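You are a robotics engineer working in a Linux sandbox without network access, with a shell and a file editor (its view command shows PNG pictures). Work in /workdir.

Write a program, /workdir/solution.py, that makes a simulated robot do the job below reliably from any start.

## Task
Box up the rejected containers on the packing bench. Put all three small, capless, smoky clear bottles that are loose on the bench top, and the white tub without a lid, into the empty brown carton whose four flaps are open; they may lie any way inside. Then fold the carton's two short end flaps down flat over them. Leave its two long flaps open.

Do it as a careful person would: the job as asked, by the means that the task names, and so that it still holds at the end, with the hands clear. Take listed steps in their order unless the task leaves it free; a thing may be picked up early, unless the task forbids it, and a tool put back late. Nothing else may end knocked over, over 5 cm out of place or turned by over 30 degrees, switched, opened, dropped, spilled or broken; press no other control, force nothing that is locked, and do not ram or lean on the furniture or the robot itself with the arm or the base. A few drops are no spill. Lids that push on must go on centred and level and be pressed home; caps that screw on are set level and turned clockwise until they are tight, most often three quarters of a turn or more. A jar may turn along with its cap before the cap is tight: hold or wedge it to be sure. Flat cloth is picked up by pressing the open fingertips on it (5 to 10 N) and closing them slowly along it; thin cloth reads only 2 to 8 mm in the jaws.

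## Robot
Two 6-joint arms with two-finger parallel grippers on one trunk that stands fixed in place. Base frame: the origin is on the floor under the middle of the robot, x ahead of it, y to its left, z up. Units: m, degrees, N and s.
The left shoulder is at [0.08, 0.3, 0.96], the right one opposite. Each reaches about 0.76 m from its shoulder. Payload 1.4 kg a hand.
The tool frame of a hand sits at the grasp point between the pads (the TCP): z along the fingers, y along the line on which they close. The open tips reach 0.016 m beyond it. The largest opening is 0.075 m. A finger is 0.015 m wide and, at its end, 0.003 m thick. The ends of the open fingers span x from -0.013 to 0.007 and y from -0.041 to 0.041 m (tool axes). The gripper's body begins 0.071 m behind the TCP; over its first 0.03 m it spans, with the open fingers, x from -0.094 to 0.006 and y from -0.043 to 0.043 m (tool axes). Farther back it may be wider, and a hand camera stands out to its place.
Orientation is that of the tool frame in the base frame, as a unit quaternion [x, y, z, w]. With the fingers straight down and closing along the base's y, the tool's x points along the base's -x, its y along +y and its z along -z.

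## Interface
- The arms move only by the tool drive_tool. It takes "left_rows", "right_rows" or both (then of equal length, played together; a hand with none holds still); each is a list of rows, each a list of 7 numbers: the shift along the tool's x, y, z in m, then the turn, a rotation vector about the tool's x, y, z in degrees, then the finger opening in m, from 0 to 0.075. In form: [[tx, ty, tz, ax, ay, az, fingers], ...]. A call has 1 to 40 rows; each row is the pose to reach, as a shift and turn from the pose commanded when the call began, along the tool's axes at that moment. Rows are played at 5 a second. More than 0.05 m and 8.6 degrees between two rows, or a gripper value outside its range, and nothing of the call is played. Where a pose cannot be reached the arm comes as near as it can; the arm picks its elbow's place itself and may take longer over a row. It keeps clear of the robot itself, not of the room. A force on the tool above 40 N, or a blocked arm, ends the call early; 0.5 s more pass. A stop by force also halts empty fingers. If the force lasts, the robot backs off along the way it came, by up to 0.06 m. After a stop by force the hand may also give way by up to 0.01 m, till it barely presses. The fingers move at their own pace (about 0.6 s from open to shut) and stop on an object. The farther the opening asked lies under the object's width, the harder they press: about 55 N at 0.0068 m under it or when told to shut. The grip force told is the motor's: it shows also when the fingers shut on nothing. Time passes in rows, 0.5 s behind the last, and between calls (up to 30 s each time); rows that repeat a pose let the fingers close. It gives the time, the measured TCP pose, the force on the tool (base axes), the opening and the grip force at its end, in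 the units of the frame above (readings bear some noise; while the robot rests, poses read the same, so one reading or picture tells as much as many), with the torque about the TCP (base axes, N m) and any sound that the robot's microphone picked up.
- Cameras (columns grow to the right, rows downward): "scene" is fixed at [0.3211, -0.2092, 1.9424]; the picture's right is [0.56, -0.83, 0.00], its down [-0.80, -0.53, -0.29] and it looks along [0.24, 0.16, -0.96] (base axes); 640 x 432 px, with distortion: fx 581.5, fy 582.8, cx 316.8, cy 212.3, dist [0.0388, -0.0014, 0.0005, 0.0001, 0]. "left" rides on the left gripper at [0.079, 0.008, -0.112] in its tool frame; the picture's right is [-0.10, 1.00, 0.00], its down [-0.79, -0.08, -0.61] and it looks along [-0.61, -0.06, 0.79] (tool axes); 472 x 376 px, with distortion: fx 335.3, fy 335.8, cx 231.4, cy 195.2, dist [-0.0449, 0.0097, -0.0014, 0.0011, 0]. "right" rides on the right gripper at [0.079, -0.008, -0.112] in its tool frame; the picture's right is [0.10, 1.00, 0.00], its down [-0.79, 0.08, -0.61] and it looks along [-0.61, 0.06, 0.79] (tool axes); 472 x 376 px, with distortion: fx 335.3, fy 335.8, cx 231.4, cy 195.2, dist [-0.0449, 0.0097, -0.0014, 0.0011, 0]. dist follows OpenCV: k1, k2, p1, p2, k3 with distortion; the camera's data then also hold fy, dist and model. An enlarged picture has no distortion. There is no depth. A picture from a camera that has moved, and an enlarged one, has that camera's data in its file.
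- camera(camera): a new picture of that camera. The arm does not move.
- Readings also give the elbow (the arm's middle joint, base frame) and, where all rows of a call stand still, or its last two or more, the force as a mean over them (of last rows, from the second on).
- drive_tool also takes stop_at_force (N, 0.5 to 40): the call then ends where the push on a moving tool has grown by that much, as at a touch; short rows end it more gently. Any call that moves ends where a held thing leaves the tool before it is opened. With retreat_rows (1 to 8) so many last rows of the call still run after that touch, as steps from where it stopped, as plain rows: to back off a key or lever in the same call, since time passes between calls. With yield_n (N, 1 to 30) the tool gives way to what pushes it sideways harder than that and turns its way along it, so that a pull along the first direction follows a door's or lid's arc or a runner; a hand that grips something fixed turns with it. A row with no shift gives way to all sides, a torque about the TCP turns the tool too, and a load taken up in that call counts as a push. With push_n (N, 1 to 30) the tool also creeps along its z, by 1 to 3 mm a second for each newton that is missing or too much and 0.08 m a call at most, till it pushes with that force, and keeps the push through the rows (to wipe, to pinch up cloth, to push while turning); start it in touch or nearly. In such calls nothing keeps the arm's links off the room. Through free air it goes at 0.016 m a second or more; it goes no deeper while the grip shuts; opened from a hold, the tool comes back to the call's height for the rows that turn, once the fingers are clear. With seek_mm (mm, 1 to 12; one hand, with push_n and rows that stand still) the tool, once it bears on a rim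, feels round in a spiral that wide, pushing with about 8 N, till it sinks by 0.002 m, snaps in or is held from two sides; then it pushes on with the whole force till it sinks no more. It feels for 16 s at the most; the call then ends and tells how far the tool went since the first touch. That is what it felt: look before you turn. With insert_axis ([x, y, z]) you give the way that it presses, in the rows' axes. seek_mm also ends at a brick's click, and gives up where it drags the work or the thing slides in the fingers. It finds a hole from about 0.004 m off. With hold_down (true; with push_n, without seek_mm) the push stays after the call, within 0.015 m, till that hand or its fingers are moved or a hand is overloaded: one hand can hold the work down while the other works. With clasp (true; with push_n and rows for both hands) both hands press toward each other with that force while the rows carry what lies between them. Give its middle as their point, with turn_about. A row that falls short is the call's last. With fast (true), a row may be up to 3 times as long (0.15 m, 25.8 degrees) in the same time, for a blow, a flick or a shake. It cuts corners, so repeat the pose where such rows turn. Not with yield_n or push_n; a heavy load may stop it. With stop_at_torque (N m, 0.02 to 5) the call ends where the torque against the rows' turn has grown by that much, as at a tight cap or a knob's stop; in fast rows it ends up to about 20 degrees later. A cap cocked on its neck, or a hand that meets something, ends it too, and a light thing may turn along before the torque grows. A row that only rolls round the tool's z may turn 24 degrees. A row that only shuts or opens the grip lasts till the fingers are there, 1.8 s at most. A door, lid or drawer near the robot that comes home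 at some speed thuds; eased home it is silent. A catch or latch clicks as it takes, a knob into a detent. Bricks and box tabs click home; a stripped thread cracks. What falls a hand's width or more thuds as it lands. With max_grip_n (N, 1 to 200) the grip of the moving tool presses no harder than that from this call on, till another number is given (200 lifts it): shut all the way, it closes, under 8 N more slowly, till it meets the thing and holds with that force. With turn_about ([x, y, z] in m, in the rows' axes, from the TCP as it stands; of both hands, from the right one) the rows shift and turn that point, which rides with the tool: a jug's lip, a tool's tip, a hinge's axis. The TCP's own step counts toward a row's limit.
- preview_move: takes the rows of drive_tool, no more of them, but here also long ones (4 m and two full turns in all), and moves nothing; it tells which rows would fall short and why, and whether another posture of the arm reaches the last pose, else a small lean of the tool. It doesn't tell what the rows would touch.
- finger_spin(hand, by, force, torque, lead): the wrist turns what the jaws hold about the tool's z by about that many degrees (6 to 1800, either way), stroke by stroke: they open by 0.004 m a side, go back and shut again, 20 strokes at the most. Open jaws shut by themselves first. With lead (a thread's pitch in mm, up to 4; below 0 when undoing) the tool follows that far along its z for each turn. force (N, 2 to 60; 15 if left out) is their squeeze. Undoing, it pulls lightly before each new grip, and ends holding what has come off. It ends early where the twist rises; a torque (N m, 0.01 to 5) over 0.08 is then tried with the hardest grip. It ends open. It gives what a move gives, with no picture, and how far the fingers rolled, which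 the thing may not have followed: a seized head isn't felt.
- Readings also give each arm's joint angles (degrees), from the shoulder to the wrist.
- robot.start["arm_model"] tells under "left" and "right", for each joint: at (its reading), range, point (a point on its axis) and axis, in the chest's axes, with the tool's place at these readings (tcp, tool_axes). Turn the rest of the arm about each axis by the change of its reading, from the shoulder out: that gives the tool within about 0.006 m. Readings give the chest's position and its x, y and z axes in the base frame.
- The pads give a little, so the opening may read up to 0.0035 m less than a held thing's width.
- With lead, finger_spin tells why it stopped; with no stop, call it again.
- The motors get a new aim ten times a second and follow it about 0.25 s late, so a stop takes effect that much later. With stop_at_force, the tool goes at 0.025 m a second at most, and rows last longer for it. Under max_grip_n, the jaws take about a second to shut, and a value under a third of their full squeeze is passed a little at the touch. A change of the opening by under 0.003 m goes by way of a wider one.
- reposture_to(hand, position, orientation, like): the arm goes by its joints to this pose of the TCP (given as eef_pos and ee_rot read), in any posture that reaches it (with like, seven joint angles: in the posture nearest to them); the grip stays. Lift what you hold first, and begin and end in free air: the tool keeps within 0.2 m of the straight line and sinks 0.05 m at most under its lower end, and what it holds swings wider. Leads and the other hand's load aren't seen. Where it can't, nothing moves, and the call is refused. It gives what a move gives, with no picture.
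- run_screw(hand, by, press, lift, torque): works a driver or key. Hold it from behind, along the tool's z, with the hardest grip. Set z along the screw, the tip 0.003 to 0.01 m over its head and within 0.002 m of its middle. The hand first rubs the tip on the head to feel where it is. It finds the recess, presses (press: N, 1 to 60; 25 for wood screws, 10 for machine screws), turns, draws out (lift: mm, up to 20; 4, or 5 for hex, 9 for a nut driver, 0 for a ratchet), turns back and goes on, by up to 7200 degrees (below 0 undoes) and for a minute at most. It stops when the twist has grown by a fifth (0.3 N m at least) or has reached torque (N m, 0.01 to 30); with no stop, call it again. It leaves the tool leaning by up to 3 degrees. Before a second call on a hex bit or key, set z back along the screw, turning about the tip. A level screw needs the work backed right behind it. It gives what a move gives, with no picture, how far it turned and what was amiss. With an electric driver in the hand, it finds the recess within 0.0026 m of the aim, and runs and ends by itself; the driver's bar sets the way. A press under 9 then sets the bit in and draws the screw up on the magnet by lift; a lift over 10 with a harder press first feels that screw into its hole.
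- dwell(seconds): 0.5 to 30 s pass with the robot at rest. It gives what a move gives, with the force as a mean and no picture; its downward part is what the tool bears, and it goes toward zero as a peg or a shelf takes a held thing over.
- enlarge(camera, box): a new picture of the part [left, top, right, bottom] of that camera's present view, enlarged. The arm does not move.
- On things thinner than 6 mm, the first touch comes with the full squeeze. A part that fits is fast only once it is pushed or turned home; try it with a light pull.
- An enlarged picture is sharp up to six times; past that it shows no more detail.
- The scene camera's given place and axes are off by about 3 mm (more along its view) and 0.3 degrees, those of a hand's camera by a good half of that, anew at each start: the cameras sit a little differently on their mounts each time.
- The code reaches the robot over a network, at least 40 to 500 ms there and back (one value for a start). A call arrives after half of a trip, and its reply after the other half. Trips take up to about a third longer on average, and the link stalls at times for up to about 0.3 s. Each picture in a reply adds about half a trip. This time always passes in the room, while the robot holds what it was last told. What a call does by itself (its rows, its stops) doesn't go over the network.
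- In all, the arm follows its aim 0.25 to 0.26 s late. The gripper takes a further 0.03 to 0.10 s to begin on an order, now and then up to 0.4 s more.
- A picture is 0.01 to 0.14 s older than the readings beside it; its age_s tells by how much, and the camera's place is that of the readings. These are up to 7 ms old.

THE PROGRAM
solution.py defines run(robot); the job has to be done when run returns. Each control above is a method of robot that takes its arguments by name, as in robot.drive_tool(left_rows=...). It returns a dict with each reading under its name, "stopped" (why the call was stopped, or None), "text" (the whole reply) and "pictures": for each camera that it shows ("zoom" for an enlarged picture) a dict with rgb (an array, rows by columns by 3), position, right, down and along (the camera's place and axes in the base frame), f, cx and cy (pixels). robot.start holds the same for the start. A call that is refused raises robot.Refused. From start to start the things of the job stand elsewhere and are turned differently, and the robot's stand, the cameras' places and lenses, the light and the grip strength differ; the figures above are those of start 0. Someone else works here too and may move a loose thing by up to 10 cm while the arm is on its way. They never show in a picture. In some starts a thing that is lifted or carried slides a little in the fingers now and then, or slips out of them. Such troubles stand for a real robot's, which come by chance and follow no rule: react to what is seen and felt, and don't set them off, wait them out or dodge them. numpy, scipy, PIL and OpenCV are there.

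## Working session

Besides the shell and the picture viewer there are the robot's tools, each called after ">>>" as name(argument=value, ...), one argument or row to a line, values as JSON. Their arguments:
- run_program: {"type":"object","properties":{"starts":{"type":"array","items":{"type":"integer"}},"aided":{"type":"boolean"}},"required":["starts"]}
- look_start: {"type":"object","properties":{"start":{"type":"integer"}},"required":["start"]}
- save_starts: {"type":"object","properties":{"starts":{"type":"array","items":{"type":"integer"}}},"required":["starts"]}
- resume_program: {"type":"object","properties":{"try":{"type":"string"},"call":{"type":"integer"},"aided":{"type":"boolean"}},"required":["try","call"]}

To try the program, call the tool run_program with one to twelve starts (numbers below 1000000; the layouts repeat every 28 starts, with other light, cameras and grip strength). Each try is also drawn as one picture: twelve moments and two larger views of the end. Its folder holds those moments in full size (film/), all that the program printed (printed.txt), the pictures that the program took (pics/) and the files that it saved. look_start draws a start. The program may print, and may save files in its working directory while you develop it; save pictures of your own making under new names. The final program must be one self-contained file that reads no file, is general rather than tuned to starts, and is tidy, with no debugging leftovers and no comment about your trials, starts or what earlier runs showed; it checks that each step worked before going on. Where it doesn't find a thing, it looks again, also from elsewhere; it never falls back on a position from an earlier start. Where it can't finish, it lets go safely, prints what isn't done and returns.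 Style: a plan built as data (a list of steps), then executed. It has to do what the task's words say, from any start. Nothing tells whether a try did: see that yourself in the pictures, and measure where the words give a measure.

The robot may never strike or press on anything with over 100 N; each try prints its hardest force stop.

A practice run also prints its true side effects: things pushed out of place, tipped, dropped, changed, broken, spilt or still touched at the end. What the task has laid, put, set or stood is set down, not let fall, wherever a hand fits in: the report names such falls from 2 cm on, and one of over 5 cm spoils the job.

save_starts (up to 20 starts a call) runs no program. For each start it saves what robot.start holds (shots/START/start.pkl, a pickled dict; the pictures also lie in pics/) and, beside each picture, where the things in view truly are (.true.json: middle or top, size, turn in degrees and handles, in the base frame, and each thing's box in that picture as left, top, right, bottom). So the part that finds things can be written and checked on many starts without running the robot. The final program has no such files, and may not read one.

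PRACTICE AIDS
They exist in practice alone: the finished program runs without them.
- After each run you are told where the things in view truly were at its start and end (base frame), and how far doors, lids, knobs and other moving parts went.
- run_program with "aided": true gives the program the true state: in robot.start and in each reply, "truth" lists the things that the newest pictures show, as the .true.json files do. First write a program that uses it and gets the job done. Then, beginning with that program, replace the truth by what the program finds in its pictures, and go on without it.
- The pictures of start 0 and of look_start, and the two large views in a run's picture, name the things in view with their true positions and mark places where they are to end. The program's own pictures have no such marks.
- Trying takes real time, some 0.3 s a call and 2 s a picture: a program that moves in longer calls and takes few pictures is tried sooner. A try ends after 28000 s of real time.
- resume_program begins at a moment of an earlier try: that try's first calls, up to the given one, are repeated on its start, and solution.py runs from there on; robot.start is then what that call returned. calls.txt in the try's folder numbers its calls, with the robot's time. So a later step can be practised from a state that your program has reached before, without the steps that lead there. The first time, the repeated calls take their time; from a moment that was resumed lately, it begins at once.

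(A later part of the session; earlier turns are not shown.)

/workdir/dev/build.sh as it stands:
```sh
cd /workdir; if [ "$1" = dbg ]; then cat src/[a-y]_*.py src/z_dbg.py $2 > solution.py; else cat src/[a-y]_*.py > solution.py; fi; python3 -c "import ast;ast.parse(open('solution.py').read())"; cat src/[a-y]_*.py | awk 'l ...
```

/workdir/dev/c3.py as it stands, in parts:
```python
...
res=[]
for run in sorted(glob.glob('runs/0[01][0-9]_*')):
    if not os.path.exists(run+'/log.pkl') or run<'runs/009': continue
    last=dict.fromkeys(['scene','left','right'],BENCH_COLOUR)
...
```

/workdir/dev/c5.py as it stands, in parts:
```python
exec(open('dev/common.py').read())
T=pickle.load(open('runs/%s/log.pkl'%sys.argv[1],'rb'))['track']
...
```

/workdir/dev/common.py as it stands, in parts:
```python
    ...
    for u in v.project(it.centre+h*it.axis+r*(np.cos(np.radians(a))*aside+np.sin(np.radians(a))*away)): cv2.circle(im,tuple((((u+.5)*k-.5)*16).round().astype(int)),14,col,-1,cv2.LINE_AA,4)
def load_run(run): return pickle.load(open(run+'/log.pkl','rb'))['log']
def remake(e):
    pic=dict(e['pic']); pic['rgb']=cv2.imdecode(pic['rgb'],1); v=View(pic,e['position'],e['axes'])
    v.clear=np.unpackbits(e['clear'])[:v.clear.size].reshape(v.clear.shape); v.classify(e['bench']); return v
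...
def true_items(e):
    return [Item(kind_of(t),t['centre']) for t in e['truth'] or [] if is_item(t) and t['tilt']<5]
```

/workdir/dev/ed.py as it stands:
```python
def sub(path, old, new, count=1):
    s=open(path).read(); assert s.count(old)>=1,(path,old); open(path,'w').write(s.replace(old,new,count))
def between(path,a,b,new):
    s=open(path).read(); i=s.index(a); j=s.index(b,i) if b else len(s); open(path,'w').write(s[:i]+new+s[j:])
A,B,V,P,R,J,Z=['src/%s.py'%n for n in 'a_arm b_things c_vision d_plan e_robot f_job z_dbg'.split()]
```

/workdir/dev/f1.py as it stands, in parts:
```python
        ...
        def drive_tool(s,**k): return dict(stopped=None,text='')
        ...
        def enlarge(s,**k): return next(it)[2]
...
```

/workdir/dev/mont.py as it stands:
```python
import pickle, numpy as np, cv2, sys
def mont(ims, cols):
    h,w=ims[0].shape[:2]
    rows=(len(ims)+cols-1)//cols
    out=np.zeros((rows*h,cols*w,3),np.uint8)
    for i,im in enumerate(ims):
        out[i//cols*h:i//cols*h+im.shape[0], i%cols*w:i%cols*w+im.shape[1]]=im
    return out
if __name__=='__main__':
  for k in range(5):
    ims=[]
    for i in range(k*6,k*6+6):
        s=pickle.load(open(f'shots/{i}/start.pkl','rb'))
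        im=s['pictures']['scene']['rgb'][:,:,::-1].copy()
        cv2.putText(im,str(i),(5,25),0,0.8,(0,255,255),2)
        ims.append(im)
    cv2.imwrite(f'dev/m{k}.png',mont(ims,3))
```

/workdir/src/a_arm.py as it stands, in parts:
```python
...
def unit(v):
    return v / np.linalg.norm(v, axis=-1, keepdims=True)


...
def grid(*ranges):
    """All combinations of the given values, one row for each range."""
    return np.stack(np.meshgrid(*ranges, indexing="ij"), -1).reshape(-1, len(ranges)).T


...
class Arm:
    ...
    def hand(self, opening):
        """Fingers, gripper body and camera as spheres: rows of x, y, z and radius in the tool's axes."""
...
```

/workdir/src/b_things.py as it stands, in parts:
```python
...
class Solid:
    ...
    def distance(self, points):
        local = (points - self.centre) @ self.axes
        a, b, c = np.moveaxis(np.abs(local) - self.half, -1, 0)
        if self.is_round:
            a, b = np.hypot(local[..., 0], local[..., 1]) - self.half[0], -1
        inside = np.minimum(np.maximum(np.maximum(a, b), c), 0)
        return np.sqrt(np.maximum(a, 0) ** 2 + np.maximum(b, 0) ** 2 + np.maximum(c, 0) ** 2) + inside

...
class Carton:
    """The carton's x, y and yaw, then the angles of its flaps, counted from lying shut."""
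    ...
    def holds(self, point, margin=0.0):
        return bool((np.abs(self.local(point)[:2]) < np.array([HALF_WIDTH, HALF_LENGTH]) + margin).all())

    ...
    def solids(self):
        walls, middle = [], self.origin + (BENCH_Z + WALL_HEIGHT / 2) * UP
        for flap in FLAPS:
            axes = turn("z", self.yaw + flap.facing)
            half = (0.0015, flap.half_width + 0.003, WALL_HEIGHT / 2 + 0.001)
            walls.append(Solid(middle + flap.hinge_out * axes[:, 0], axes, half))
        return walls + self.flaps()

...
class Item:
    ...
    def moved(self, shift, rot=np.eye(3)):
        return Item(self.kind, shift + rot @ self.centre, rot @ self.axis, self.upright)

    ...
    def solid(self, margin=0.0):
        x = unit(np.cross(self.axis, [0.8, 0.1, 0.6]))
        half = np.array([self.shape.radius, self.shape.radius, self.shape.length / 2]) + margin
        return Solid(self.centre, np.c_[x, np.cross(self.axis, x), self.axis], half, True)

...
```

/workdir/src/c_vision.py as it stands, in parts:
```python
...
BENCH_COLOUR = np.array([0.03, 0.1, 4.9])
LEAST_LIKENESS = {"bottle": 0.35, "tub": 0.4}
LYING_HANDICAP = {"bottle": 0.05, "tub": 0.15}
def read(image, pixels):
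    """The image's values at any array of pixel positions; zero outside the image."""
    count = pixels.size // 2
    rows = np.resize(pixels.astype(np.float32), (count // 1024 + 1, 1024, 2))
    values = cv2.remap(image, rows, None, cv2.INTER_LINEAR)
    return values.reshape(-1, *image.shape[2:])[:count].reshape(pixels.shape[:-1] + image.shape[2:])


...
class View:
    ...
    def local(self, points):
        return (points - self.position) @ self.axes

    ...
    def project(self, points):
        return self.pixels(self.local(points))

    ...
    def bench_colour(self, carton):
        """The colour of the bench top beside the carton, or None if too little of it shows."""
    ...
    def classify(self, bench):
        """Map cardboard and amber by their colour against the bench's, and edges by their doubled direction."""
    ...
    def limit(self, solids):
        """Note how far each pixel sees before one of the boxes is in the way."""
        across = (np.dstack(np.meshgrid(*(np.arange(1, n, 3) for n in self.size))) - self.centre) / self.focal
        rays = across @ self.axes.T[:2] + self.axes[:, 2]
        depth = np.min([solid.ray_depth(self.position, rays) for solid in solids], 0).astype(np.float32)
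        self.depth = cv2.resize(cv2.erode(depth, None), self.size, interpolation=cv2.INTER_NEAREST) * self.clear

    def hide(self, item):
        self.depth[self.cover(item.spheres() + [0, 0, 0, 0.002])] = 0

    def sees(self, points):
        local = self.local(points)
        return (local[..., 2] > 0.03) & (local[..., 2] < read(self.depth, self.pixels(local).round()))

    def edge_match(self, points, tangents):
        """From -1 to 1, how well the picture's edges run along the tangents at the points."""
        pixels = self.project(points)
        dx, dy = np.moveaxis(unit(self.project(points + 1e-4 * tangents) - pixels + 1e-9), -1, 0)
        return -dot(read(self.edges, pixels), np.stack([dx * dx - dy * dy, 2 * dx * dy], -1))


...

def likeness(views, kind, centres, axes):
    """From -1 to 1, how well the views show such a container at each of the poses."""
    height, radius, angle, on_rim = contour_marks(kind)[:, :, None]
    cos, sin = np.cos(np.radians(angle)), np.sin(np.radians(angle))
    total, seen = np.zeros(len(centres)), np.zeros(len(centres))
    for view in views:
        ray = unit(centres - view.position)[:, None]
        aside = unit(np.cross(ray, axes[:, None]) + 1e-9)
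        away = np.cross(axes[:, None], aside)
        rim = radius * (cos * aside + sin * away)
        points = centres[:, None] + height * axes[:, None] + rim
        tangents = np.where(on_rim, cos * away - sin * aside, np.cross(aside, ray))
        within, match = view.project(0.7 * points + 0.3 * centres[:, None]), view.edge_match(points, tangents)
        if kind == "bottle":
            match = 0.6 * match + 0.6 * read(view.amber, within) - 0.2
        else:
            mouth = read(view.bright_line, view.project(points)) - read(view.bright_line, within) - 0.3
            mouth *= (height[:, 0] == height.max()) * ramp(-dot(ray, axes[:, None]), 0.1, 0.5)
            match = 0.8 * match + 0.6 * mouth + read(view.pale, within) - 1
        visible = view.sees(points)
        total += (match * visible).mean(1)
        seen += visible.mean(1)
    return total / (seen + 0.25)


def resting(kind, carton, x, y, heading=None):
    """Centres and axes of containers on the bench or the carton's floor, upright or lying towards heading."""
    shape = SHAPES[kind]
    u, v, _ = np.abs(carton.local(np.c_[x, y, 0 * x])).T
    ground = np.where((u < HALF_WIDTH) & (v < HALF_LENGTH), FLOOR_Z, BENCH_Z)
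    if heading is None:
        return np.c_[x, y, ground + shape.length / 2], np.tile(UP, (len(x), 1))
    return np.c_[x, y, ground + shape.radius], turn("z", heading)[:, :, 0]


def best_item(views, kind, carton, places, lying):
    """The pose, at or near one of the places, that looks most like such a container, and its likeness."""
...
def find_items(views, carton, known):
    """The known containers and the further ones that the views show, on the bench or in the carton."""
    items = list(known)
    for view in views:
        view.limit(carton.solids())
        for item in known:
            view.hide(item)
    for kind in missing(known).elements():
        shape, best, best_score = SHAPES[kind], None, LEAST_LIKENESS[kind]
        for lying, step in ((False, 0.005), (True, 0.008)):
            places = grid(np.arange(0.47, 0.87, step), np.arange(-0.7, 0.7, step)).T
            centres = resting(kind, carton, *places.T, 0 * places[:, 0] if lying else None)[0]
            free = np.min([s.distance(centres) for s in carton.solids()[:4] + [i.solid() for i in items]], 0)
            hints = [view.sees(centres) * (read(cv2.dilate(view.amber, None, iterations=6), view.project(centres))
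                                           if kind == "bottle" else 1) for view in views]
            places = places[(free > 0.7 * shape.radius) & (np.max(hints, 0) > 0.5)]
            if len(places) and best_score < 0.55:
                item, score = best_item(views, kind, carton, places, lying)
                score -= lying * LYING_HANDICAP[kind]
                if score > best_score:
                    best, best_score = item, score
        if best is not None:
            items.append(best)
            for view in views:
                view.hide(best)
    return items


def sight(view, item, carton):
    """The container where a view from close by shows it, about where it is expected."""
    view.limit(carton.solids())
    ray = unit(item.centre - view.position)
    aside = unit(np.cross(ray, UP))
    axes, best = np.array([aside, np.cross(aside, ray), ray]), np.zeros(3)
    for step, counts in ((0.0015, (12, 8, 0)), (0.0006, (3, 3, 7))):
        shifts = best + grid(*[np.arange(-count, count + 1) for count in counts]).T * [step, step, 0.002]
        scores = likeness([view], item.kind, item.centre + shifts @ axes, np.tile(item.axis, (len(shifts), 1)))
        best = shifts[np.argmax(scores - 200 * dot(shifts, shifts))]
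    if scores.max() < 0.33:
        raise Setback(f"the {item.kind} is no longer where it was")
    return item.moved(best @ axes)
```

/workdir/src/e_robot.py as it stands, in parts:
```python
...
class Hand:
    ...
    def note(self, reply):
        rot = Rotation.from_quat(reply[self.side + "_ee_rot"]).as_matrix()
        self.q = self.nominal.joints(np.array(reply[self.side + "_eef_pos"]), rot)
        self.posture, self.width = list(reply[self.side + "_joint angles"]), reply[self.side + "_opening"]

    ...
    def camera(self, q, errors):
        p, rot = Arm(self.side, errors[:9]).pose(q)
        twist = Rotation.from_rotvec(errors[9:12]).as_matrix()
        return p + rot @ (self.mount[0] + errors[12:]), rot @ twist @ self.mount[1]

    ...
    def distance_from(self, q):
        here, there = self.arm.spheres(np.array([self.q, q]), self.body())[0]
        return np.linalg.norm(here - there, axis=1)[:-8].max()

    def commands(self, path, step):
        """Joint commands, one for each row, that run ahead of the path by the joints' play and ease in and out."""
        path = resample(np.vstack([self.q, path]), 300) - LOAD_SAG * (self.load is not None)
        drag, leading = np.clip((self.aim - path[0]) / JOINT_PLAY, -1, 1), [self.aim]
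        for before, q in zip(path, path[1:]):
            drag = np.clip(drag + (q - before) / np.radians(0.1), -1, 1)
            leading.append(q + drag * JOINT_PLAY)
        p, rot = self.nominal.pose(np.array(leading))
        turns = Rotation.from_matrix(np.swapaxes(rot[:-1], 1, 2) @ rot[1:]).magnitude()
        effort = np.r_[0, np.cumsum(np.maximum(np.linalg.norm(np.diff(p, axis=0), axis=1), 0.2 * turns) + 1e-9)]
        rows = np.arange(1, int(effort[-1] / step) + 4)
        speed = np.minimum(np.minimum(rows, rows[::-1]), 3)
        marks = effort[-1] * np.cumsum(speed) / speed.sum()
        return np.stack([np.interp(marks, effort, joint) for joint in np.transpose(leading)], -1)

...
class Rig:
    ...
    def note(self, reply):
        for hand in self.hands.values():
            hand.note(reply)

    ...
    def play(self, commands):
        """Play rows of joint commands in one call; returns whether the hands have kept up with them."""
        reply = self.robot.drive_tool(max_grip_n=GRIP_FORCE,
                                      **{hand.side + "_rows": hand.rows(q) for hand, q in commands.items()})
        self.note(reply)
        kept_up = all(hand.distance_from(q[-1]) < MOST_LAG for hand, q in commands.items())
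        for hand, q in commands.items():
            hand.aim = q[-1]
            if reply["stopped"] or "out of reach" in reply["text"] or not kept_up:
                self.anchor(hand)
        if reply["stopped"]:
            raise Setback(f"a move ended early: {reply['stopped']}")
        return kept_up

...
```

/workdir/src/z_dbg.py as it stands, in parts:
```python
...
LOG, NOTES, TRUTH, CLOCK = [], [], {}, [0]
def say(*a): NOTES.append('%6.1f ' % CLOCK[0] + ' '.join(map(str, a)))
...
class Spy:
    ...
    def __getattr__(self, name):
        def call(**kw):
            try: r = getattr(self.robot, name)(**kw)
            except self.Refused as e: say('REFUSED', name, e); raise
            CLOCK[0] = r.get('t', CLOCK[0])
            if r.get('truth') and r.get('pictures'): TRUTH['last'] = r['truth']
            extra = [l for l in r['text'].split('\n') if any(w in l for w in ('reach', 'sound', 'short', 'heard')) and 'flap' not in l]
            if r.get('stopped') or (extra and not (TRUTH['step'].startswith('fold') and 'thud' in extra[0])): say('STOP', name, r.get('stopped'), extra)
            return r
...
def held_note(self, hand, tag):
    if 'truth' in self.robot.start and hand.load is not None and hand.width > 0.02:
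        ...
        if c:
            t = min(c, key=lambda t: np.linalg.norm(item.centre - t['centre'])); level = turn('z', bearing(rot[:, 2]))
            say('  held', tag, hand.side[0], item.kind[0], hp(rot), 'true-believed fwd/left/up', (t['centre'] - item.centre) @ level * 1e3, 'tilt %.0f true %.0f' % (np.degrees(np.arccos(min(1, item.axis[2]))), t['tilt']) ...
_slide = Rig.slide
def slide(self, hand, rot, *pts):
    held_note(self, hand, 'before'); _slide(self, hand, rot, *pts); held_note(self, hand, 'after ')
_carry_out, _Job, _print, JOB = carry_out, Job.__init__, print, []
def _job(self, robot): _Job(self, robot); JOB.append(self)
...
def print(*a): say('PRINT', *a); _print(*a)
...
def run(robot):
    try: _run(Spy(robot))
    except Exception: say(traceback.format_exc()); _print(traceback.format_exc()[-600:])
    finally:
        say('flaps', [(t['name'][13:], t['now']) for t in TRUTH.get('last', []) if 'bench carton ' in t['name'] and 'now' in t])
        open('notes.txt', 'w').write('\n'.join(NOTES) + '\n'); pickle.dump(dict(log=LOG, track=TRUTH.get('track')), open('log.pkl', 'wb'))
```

>>> resume_program(
  try="013_start82",
  call=85,
)

```text
start 82: the program ran to its end; ended at 182 s after 0 calls; force stops 0; side effects: spare tub is still touched; picture: runs/015_start82/film.png
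truly, at the start (base frame, m): retained sample bottle middle [0.57, -0.313, 0.862], turned -18.0 degrees; bench carton middle [0.629, -0.01, 0.871], turned -86.0 degrees; retained sample bottle middle [0.71, 0.257, 0.862], turned 141.0 degrees; cracked bottle middle [0.738, -0.302, 0.862], turned -147.0 degrees; small tub middle [0.73, 0.406, 0.869], turned -100.0 degrees; bench carton first short flap middle [0.641, -0.171, 0.968], turned to 100.0 degrees (shut 0.0, open 115.0); bench carton second short flap middle [0.617, 0.154, 0.968], turned to 103.0 degrees (shut 0.0, open 115.0); bench carton second long flap middle [0.51, -0.019, 0.972], turned to 109.0 degrees (shut 0.0, open 115.0); tool drawer middle [0.674, -0.4, 0.695], slid to 0.0 (shut 0.0, open 0.36)
truly, at the end (base frame, m): retained sample bottle middle [0.603, 0.022, 0.868], turned 57.0 degrees; bench carton middle [0.629, -0.01, 0.871], turned -86.0 degrees; cracked bottle middle [0.716, -0.226, 0.862], turned -145.0 degrees; small tub middle [0.646, -0.012, 0.886], turned -150.0 degrees; bench carton first short flap middle [0.641, -0.171, 0.968], turned to 100.0 degrees (shut 0.0, open 115.0); bench carton second short flap middle [0.617, 0.154, 0.968], turned to 103.0 degrees (shut 0.0, open 115.0); bench carton first long flap middle [0.746, -0.001, 0.973], turned to 106.0 degrees (shut 0.0, open 115.0); bench carton second long flap middle [0.51, -0.019, 0.972], turned to 109.0 degrees (shut 0.0, open 115.0); parcel scale middle [0.94, 0.11, 0.847], turned 90.0 degrees; tool drawer middle [0.674, -0.4, 0.695], slid to 0.0 (shut 0.0, open 0.36)
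truly, parts that move: bench carton first short flap turns from 0 (shut) to 115 (open) degrees: 100 at the start, 100 to 100 on the way, 100 at the end; bench carton second short flap turns from 0 (shut) to 115 (open) degrees: 103 at the start, 103 to 103 on the way, 103 at the end; bench carton second long flap turns from 0 (shut) to 115 (open) degrees: 109 at the start, 109 to 109 on the way, 109 at the end; tool drawer slides from 0 (shut) to 360 (open) mm: 0 at the start, 0 to 0 on the way, 0 at the end; bench carton first long flap turns from 0 (shut) to 115 (open) degrees: 106 at the start, 106 to 106 on the way, 106 at the end; packed carton first long flap turns from 0 (shut) to 115 (open) degrees: 3.7 at the start, 3.7 to 3.7 on the way, 3.7 at the end; packed carton second short flap turns from 0 (shut) to 115 (open) degrees: -0 at the start, -0 to -0 on the way, -0 at the end; packed carton second long flap turns from 0 (shut) to 115 (open) degrees: 6.7 at the start, 6.7 to 6.7 on the way, 6.7 at the end
t: 182.2
left_eef_pos: [0.6644, -0.0213, 0.9246]
left_ee_rot: [0.371, 0.804, -0.15, 0.44]
left_contact_force: [8.3, -4.0, -1.4]
left_moment: [-0.03, 0.13, -0.04]
left_opening: 0.0598
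left_finger_force: 9.2
left_joint angles: [25.4, 70.8, 0.0, 21.1, 34.1, 75.0, -16.5]
left_elbow: [0.3029, 0.1841, 1.047]
left joints allow a turn about the tool's z of: [100.0, -10.0]
chest position: [0.0001, 0.0003, 0.9599]
chest axes: [[1.0, 0.0, 0.0], [0.0, 1.0, 0.0], [0.0, 0.0, 1.0]]
```

```bash
cd /workdir; ls runs/014_start82/film runs/014_start82/pics runs/015_start82/film | head -50; python3 - <<'E'
import cv2,numpy as np
a=[cv2.imread('/workdir/runs/%s_start82/film.png'%r) for r in ('015','014')]
print(a[0].shape)
h=a[0].shape[0]
cv2.imwrite('/workdir/dev/v.png',np.vstack([x[int(h*0.55):] for x in a]))
E
```

```text
runs/014_start82/film:
00_0s.png
01_11s.png
02_22s.png
03_43s.png
04_53s.png
05_71s.png
06_82s.png
07_98s.png
08_116s.png
09_140s.png
10_163s.png
11_185s.png

runs/015_start82/film:
00_0s.png
01_11s.png
02_22s.png
03_43s.png
04_53s.png
05_71s.png
06_82s.png
07_98s.png
08_116s.png
09_140s.png
10_163s.png
11_182s.png
(1000, 1280, 3)ls: cannot access 'runs/014_start82/pics': No such file or directory
```

View /workdir/dev/v.png

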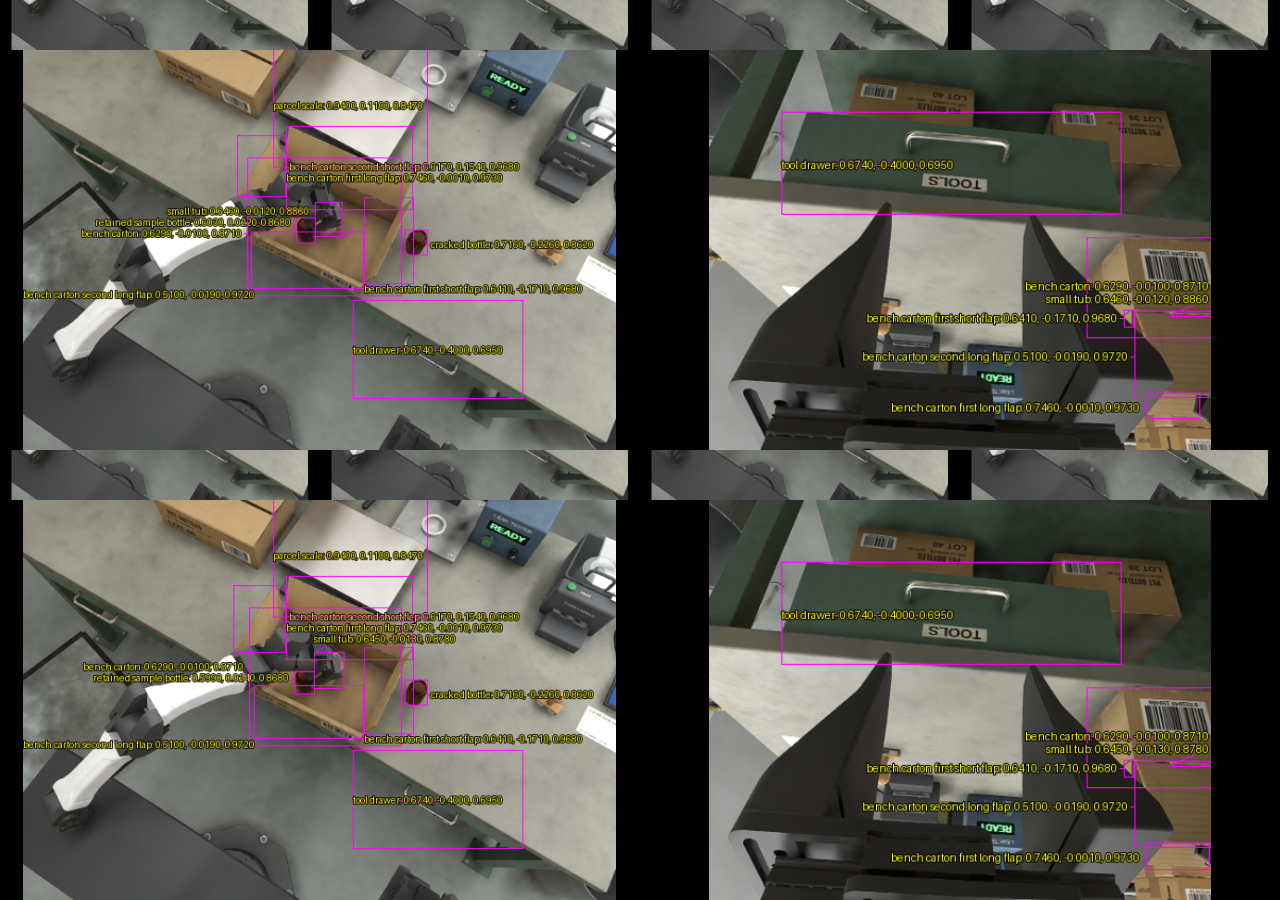

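```bash
cd /workdir; cat > solution.py <<'E'
def run(robot):
    for s in (0.5, 0.5, 1, 2):
        r = robot.dwell(seconds=s)
        print(r["t"], r["left_eef_pos"], r["left_joint angles"], r["left_contact_force"], r["left_opening"])
    robot.camera(camera="left")
    robot.enlarge(camera="scene", box=[170, 80, 430, 270])
E
```

```text
(no output)
```

>>> resume_program(
  try="013_start82",
  call=86,
)

```text
start 82: the program ran to its end; ended at 192 s after 6 calls; force stops 0; side effects: spare tub is still touched; picture: runs/016_start82/film.png
truly, at the start (base frame, m): retained sample bottle middle [0.57, -0.313, 0.862], turned -18.0 degrees; bench carton middle [0.629, -0.01, 0.871], turned -86.0 degrees; retained sample bottle middle [0.71, 0.257, 0.862], turned 141.0 degrees; cracked bottle middle [0.738, -0.302, 0.862], turned -147.0 degrees; small tub middle [0.73, 0.406, 0.869], turned -100.0 degrees; bench carton first short flap middle [0.641, -0.171, 0.968], turned to 100.0 degrees (shut 0.0, open 115.0); bench carton second short flap middle [0.617, 0.154, 0.968], turned to 103.0 degrees (shut 0.0, open 115.0); bench carton second long flap middle [0.51, -0.019, 0.972], turned to 109.0 degrees (shut 0.0, open 115.0); tool drawer middle [0.674, -0.4, 0.695], slid to 0.0 (shut 0.0, open 0.36)
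truly, at the end (base frame, m): retained sample bottle middle [0.599, 0.024, 0.868], turned 56.0 degrees; bench carton middle [0.629, -0.01, 0.871], turned -86.0 degrees; retained sample bottle middle [0.679, 0.056, 0.868], turned 127.0 degrees; cracked bottle middle [0.716, -0.226, 0.862], turned -145.0 degrees; small tub middle [0.649, -0.013, 0.88], turned -150.0 degrees; bench carton first short flap middle [0.641, -0.171, 0.968], turned to 100.0 degrees (shut 0.0, open 115.0); bench carton second short flap middle [0.617, 0.154, 0.968], turned to 103.0 degrees (shut 0.0, open 115.0); bench carton first long flap middle [0.746, -0.001, 0.973], turned to 106.0 degrees (shut 0.0, open 115.0); bench carton second long flap middle [0.51, -0.019, 0.972], turned to 109.0 degrees (shut 0.0, open 115.0); parcel scale middle [0.94, 0.11, 0.847], turned 90.0 degrees; tool drawer middle [0.674, -0.4, 0.695], slid to 0.0 (shut 0.0, open 0.36)
truly, parts that move: bench carton first short flap turns from 0 (shut) to 115 (open) degrees: 100 at the start, 100 to 100 on the way, 100 at the end; bench carton second short flap turns from 0 (shut) to 115 (open) degrees: 103 at the start, 103 to 103 on the way, 103 at the end; bench carton second long flap turns from 0 (shut) to 115 (open) degrees: 109 at the start, 109 to 109 on the way, 109 at the end; tool drawer slides from 0 (shut) to 360 (open) mm: 0 at the start, 0 to 0 on the way, 0 at the end; bench carton first long flap turns from 0 (shut) to 115 (open) degrees: 106 at the start, 106 to 106 on the way, 106 at the end
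185.7 [0.6667, -0.025, 0.915] [25.6, 65.0, 0.0, 36.7, 21.4, 75.0, -16.6] [5.2, -2.0, 0.2] 0.0598
186.9 [0.6667, -0.0248, 0.9145] [25.6, 65.1, 0.0, 36.8, 21.4, 75.0, -16.6] [-4.2, 1.6, -0.2] 0.0598
188.6 [0.6665, -0.0246, 0.9143] [25.6, 65.1, 0.0, 36.8, 21.4, 75.0, -16.6] [-3.3, 1.1, 1.2] 0.0598
191.2 [0.6665, -0.0246, 0.9141] [25.6, 65.1, 0.0, 36.8, 21.4, 75.0, -16.6] [-3.0, 1.6, 0.1] 0.0598
```

```bash
cd /workdir; python3 - <<'E'
exec(open('dev/ed.py').read())
sub(R,'''        effort = np.r_[0, np.cumsum(np.maximum(np.linalg.norm(np.diff(p, axis=0), axis=1), 0.2 * turns) + 1e-9)]
''','''        shifts, bends = np.linalg.norm(np.diff(p, axis=0), axis=1), np.abs(np.diff(leading, axis=0)[:, 2])
        effort = np.r_[0, np.cumsum(np.max([shifts, 0.2 * turns, 0.25 * bends], 0) + 1e-9)]
''')
sub(R,'''        self.note(reply)
        kept_up = all(hand.distance_from(q[-1]) < MOST_LAG for hand, q in commands.items())
''','''        self.note(reply)
        if lag() > MOST_LAG / 2:
            self.note(self.robot.dwell(seconds=1))
        kept_up = lag() < MOST_LAG
''')
sub(R,'''        reply = self.robot.drive_tool(max_grip_n=GRIP_FORCE,''','''        def lag():
            return max(hand.distance_from(q[-1]) for hand, q in commands.items())

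        reply = self.robot.drive_tool(max_grip_n=GRIP_FORCE,''')
E
cat > dev/c6.py <<'E'
exec(open('dev/common.py').read())
# tub likeness variants on logged hand views
src=open('src/c_vision.py').read()
i=src.index('def likeness'); base=src[i:src.index('def resting')]
variants={'old':base,
 'n93':base.replace('read(view.pale, within)','read(view.pale, view.project(0.93 * points + 0.07 * centres[:, None]))'),
 'n9':base.replace('read(view.pale, within)','read(view.pale, view.project(0.9 * points + 0.1 * centres[:, None]))'),
 'mean':base.replace('read(view.pale, within)','(read(view.pale, within)+read(view.pale, view.project(0.93 * points + 0.07 * centres[:, None])))/2')}
exec(src[src.index('def sight'):].replace('< 0.33','< -9'))
res={k:[] for k in variants}; rng=np.random.default_rng(0)
for run in sorted(glob.glob('runs/0[01][0-9]_*')):
    if not os.path.exists(run+'/log.pkl') or run<'runs/009' or '012_' in run: continue
    last=dict.fromkeys(['scene','left','right'],BENCH_COLOUR)
    log=load_run(run); c0=[e['carton'] for e in log if e['carton'] is not None][0]
    for k,e in enumerate(log):
        if e['cam']!='left': continue
        v=remake(e); carton=Carton(c0 if e['carton'] is None else e['carton'])
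        b=v.bench_colour(carton)
        if b is not None: last[e['cam']]=b
        v.classify(last[e['cam']])
        if not e['step'].startswith('pack') or e['width']<0.07: continue
        its=[i for i in true_items(e) if i.kind=='tub' and 0.1<v.local(i.centre)[2]<0.33 and np.abs(v.project(i.centre)[0]-236)<70 and not carton.holds(i.centre)]
        if not its: continue
        it=its[0]; row=[]
        for name,code in variants.items():
            exec(code); s=sight(v,it,carton); sc=likeness([v],'tub',s.centre[None],s.axis[None])[0]
            aside=unit(np.cross(it.centre-v.position,UP)); fs=[]
            for d in (-0.07,-0.04,0.04,0.07):
                f=sight(v,it.moved(d*aside),carton); fs.append(likeness([v],'tub',f.centre[None],f.axis[None])[0])
            res[name].append((sc,max(fs),(s.centre-it.centre)[2]*1e3)); row.append('%s %.2f/%.2f %3.0f'%(name,*res[name][-1]))
        print(run[5:],e['t'],*row)
for k,a in res.items(): a=np.array(a); print(k,np.percentile(a[:,0],[0,10,50]),np.percentile(a[:,1],[50,90,100]),a[:,2].std())
E
OMP_NUM_THREADS=1 python3 dev/c6.py | sed 's/  */ /g'
```

```text
009_start0 58.2 old 0.52/0.10 -1 n93 0.53/-0.02 -2 n9 0.53/0.00 -2 mean 0.52/-0.05 -2
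009_start0 60.5 old 0.58/0.29 4 n93 0.60/0.25 -1 n9 0.60/0.25 -1 mean 0.57/0.27 -1
009_start13 188.6 old 0.50/0.03 -0 n93 0.51/0.20 -0 n9 0.51/0.21 -0 mean 0.51/0.09 -0
009_start13 191.2 old 0.55/0.20 -1 n93 0.49/0.18 -1 n9 0.52/0.16 -1 mean 0.52/0.14 -1
009_start23 185.3 old 0.43/0.05 -1 n93 0.49/0.14 -1 n9 0.49/0.13 -1 mean 0.46/0.06 -1
009_start23 188.0 old 0.46/0.24 -0 n93 0.55/0.21 1 n9 0.50/0.18 -0 mean 0.50/0.19 -0
009_start24 93.8 old 0.54/0.10 -1 n93 0.54/0.17 -1 n9 0.54/0.17 -1 mean 0.54/0.12 -1
009_start24 97.2 old 0.59/0.32 -1 n93 0.58/0.27 -1 n9 0.58/0.27 -1 mean 0.59/0.28 -1
010_start30 61.2 old 0.51/0.17 -1 n93 0.51/0.23 -1 n9 0.51/0.22 -1 mean 0.51/0.16 -1
010_start30 64.2 old 0.60/0.27 -1 n93 0.59/0.20 -1 n9 0.59/0.21 -1 mean 0.60/0.24 -1
010_start32 91.4 old 0.47/0.08 1 n93 0.47/0.05 1 n9 0.47/0.11 1 mean 0.47/0.06 1
010_start32 93.7 old 0.54/0.32 1 n93 0.54/0.18 1 n9 0.53/0.18 1 mean 0.54/0.18 1
010_start34 57.6 old 0.54/-0.02 -0 n93 0.55/0.15 -0 n9 0.54/0.14 -0 mean 0.54/-0.03 -0
010_start34 60.6 old 0.59/0.34 -1 n93 0.58/0.24 -1 n9 0.57/0.23 -1 mean 0.59/0.24 -1
010_start37 48.3 old 0.52/0.08 1 n93 0.53/-0.13 1 n9 0.52/0.02 1 mean 0.52/-0.07 1
010_start37 50.6 old 0.59/0.28 1 n93 0.60/0.19 1 n9 0.60/0.19 1 mean 0.59/0.23 1
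010_start38 166.4 old 0.49/0.20 -2 n93 0.49/0.20 -2 n9 0.49/0.20 -2 mean 0.49/0.20 -2
010_start38 168.9 old 0.59/0.35 -1 n93 0.59/0.32 -1 n9 0.59/0.32 -1 mean 0.59/0.34 -1
010_start39 95.3 old 0.41/0.10 1 n93 0.49/0.10 1 n9 0.47/0.07 1 mean 0.45/0.09 1
010_start39 97.5 old 0.48/0.08 1 n93 0.51/0.18 1 n9 0.46/0.18 1 mean 0.50/0.08 1
011_start30 61.6 old 0.52/0.14 -1 n93 0.52/0.21 -1 n9 0.52/0.21 -1 mean 0.52/0.15 -1
011_start30 64.9 old 0.60/0.29 -0 n93 0.58/0.21 -0 n9 0.59/0.21 -0 mean 0.59/0.25 -0
011_start37 49.2 old 0.55/0.10 1 n93 0.55/-0.11 1 n9 0.55/0.01 1 mean 0.55/-0.05 1
011_start37 51.8 old 0.60/0.27 1 n93 0.61/0.23 1 n9 0.60/0.23 1 mean 0.60/0.24 1
011_start40 155.0 old 0.53/0.10 -2 n93 0.53/0.07 -2 n9 0.53/0.08 -2 mean 0.53/0.05 -2
011_start40 158.1 old 0.61/0.35 4 n93 0.58/0.29 -1 n9 0.61/0.29 4 mean 0.58/0.31 -1
011_start42 50.4 old 0.49/0.17 -1 n93 0.49/0.12 -1 n9 0.49/0.15 -1 mean 0.49/0.12 -1
011_start42 52.9 old 0.60/0.31 6 n93 0.60/0.27 1 n9 0.60/0.27 1 mean 0.59/0.31 1
013_start73 132.4 old 0.55/0.00 1 n93 0.55/-0.09 1 n9 0.55/-0.13 1 mean 0.55/-0.02 1
013_start73 134.5 old 0.60/0.18 1 n93 0.60/0.18 1 n9 0.60/0.18 1 mean 0.60/0.18 1
013_start74 147.2 old 0.47/0.09 1 n93 0.47/0.16 1 n9 0.47/0.16 1 mean 0.47/0.10 1
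013_start74 149.7 old 0.57/0.26 1 n93 0.57/0.19 1 n9 0.56/0.18 1 mean 0.57/0.19 1
013_start75 95.3 old 0.51/0.18 -2 n93 0.51/0.11 -2 n9 0.51/0.06 -2 mean 0.51/0.01 -2
013_start75 97.7 old 0.60/0.31 5 n93 0.58/0.25 -1 n9 0.59/0.25 4 mean 0.58/0.28 -1
013_start82 160.3 old 0.44/0.06 -1 n93 0.51/-0.14 -1 n9 0.51/-0.13 -1 mean 0.48/-0.10 -1
013_start82 162.9 old 0.46/0.33 -1 n93 0.52/0.07 -1 n9 0.52/0.07 -1 mean 0.49/0.10 -1
013_start82 222.5 old 0.46/0.09 -1 n93 0.50/-0.01 -1 n9 0.50/0.02 -1 mean 0.48/0.02 -1
013_start82 225.4 old 0.46/0.21 6 n93 0.49/0.13 -1 n9 0.51/0.13 4 mean 0.48/0.14 -1
old [0.41 0.46 0.53] [0.18 0.32 0.35] 2.013970077339015
n93 [0.47 0.49 0.54] [0.18 0.26 0.32] 1.0378634385404673
n9 [0.46 0.48 0.53] [0.18 0.26 0.32] 1.5367505941404784
mean [0.45 0.47 0.53] [0.14 0.28 0.34] 1.0083462345480223
```

```bash
cd /workdir; cat > dev/c7.py <<'E'
exec(open('dev/common.py').read())
src=open('src/c_vision.py').read()
i=src.index('def likeness'); base=src[i:src.index('def resting')]
variants={'old':base,
 'n93':base.replace('read(view.pale, within)','read(view.pale, view.project(0.93 * points + 0.07 * centres[:, None]))')}
res={k:[] for k in variants}
part=int(sys.argv[1])
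for n,run in enumerate(sorted(glob.glob('runs/0[01][0-9]_*'))):
    if not os.path.exists(run+'/log.pkl') or run<'runs/009' or n%2!=part: continue
    log=load_run(run); seen=set()
    for k in range(len(log)-2):
        es=log[k:k+3]
        if not all(e['cam']=='scene' and e['carton'] is not None for e in es) or es[2]['t']-es[0]['t']>2.5 or es[0]['step'].startswith(('calib','fold')): continue
        if k+3<len(log) and log[k+3]['cam']=='scene' and log[k+3]['t']-es[2]['t']<1: continue
        carton=Carton(es[2]['carton']); views=[remake(e) for e in es]
        T={i.kind+str(i.centre.round(2)):i for e in es for i in true_items(e)}.values()
        tub=[i for i in T if i.kind=='tub']
        if not tub or carton.holds(tub[0].centre) in seen: continue
        seen.add(carton.holds(tub[0].centre))
        for v in views:
            b=v.bench_colour(carton)
            if b is not None: v.classify(b)
        bottles=[i for i in T if i.kind=='bottle']; row=[]
        for name,code in variants.items():
            exec(code)
            for v in views:
                v.limit(carton.solids())
                for b in bottles: v.hide(b)
            places = grid(np.arange(0.47, 0.87, 0.005), np.arange(-0.7, 0.7, 0.005)).T
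            c=resting('tub',carton,*places.T)[0]; free=np.min([s.distance(c) for s in carton.solids()[:4]+[i.solid() for i in bottles]],0)
            places=places[(free>0.022)&(np.max([v.sees(c) for v in views],0)>0.5)]
            d=np.linalg.norm(places-tub[0].centre[:2],axis=1)
            it,sc=best_item(views,'tub',carton,places[d<0.02],False) if (d<0.02).any() else (tub[0],0)
            for v in views: v.hide(it)
            f,fs=best_item(views,'tub',carton,places[d>0.06],False)
            res[name].append((sc,fs)); row.append('%s %.2f/%.2f'%(name,sc,fs))
        print(run[5:],'in ' if carton.holds(tub[0].centre) else 'out',*row,flush=True)
E
(OMP_NUM_THREADS=1 python3 dev/c7.py 0 > dev/o0.txt & OMP_NUM_THREADS=1 python3 dev/c7.py 1 > dev/o1.txt; wait); cat dev/o0.txt dev/o1.txt | sort -k2,2 -k4,4
```

```text
009_start13 in  old 0.40/0.18 n93 0.41/0.18
013_start73 in  old 0.45/0.14 n93 0.50/0.13
009_start23 in  old 0.46/0.17 n93 0.41/0.17
010_start38 in  old 0.47/0.17 n93 0.41/0.24
013_start82 in  old 0.48/0.14 n93 0.47/0.15
010_start37 in  old 0.50/0.23 n93 0.49/0.24
011_start37 in  old 0.50/0.25 n93 0.51/0.25
011_start40 in  old 0.52/0.29 n93 0.58/0.29
013_start75 in  old 0.53/0.18 n93 0.53/0.18
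009_start24 in  old 0.56/0.26 n93 0.50/0.23
009_start0 in  old 0.57/0.09 n93 0.57/0.09
011_start42 in  old 0.57/0.13 n93 0.47/0.14
012_start44 in  old 0.59/0.12 n93 0.57/0.12
012_start43 in  old 0.67/0.14 n93 0.60/0.14
013_start74 in  old 0.73/0.27 n93 0.69/0.28
010_start30 in  old 0.78/0.24 n93 0.68/0.24
011_start30 in  old 0.78/0.24 n93 0.67/0.24
010_start34 in  old 0.82/0.18 n93 0.72/0.19
010_start39 in  old 0.85/0.26 n93 0.85/0.25
010_start32 in  old 0.85/0.28 n93 0.86/0.28
010_start38 out old 0.49/0.16 n93 0.50/0.23
009_start0 out old 0.52/0.09 n93 0.52/0.09
009_start23 out old 0.53/0.17 n93 0.53/0.17
012_start44 out old 0.54/0.12 n93 0.54/0.12
012_start43 out old 0.54/0.14 n93 0.58/0.14
013_start82 out old 0.56/0.15 n93 0.56/0.15
010_start37 out old 0.60/0.23 n93 0.60/0.23
011_start37 out old 0.60/0.25 n93 0.60/0.25
009_start13 out old 0.62/0.16 n93 0.72/0.18
010_start34 out old 0.63/0.19 n93 0.63/0.20
011_start40 out old 0.63/0.28 n93 0.63/0.29
011_start42 out old 0.64/0.12 n93 0.64/0.12
010_start32 out old 0.66/0.25 n93 0.66/0.25
013_start73 out old 0.72/0.15 n93 0.72/0.13
013_start75 out old 0.72/0.19 n93 0.72/0.19
010_start30 out old 0.73/0.24 n93 0.73/0.23
011_start30 out old 0.73/0.24 n93 0.73/0.23
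009_start24 out old 0.74/0.26 n93 0.74/0.24
010_start39 out old 0.75/0.26 n93 0.75/0.25
013_start74 out old 0.75/0.28 n93 0.75/0.28
```

```bash
cd /workdir; python3 - <<'E'
exec(open('dev/ed.py').read())
sub(V,'''LEAST_LIKENESS = {"bottle": 0.35, "tub": 0.4}''','''LEAST_LIKENESS = 0.36''')
sub(V,'LEAST_LIKENESS[kind]','LEAST_LIKENESS')
sub(V,'scores.max() < 0.33','scores.max() < LEAST_LIKENESS')
sub(V,'''        within, match = view.project(0.7 * points + 0.3 * centres[:, None]), view.edge_match(points, tangents)
''','''        contour, just_within, within = (view.project(points + k * (centres[:, None] - points)) for k in (0, 0.07, 0.3))
        match = view.edge_match(points, tangents)
''')
sub(V,'read(view.bright_line, view.project(points))','read(view.bright_line, contour)')
sub(V,'read(view.pale, within)','read(view.pale, just_within)')
sub(Z,'''_slide = Rig.slide
def slide(self, hand, rot, *pts):
    held_note(self, hand, 'before'); _slide(self, hand, rot, *pts); held_note(self, hand, 'after ')
''','''_release = Job.release
def release(self, hand):
    held_note(self.rig, hand, ''); return _release(self, hand)
Job.release = release
''')
sub(Z,"            CLOCK[0] = r.get('t', CLOCK[0])\n","            CLOCK[0] = r.get('t', CLOCK[0])\n            if name == 'dwell': TRUTH['dwells'] = TRUTH.get('dwells', 0) + 1\n")
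sub(Z,"say('flaps', ","say('dwells', TRUTH.get('dwells'), 'flaps', ")
E
sh dev/build.sh dbg
```

```text
1204
```

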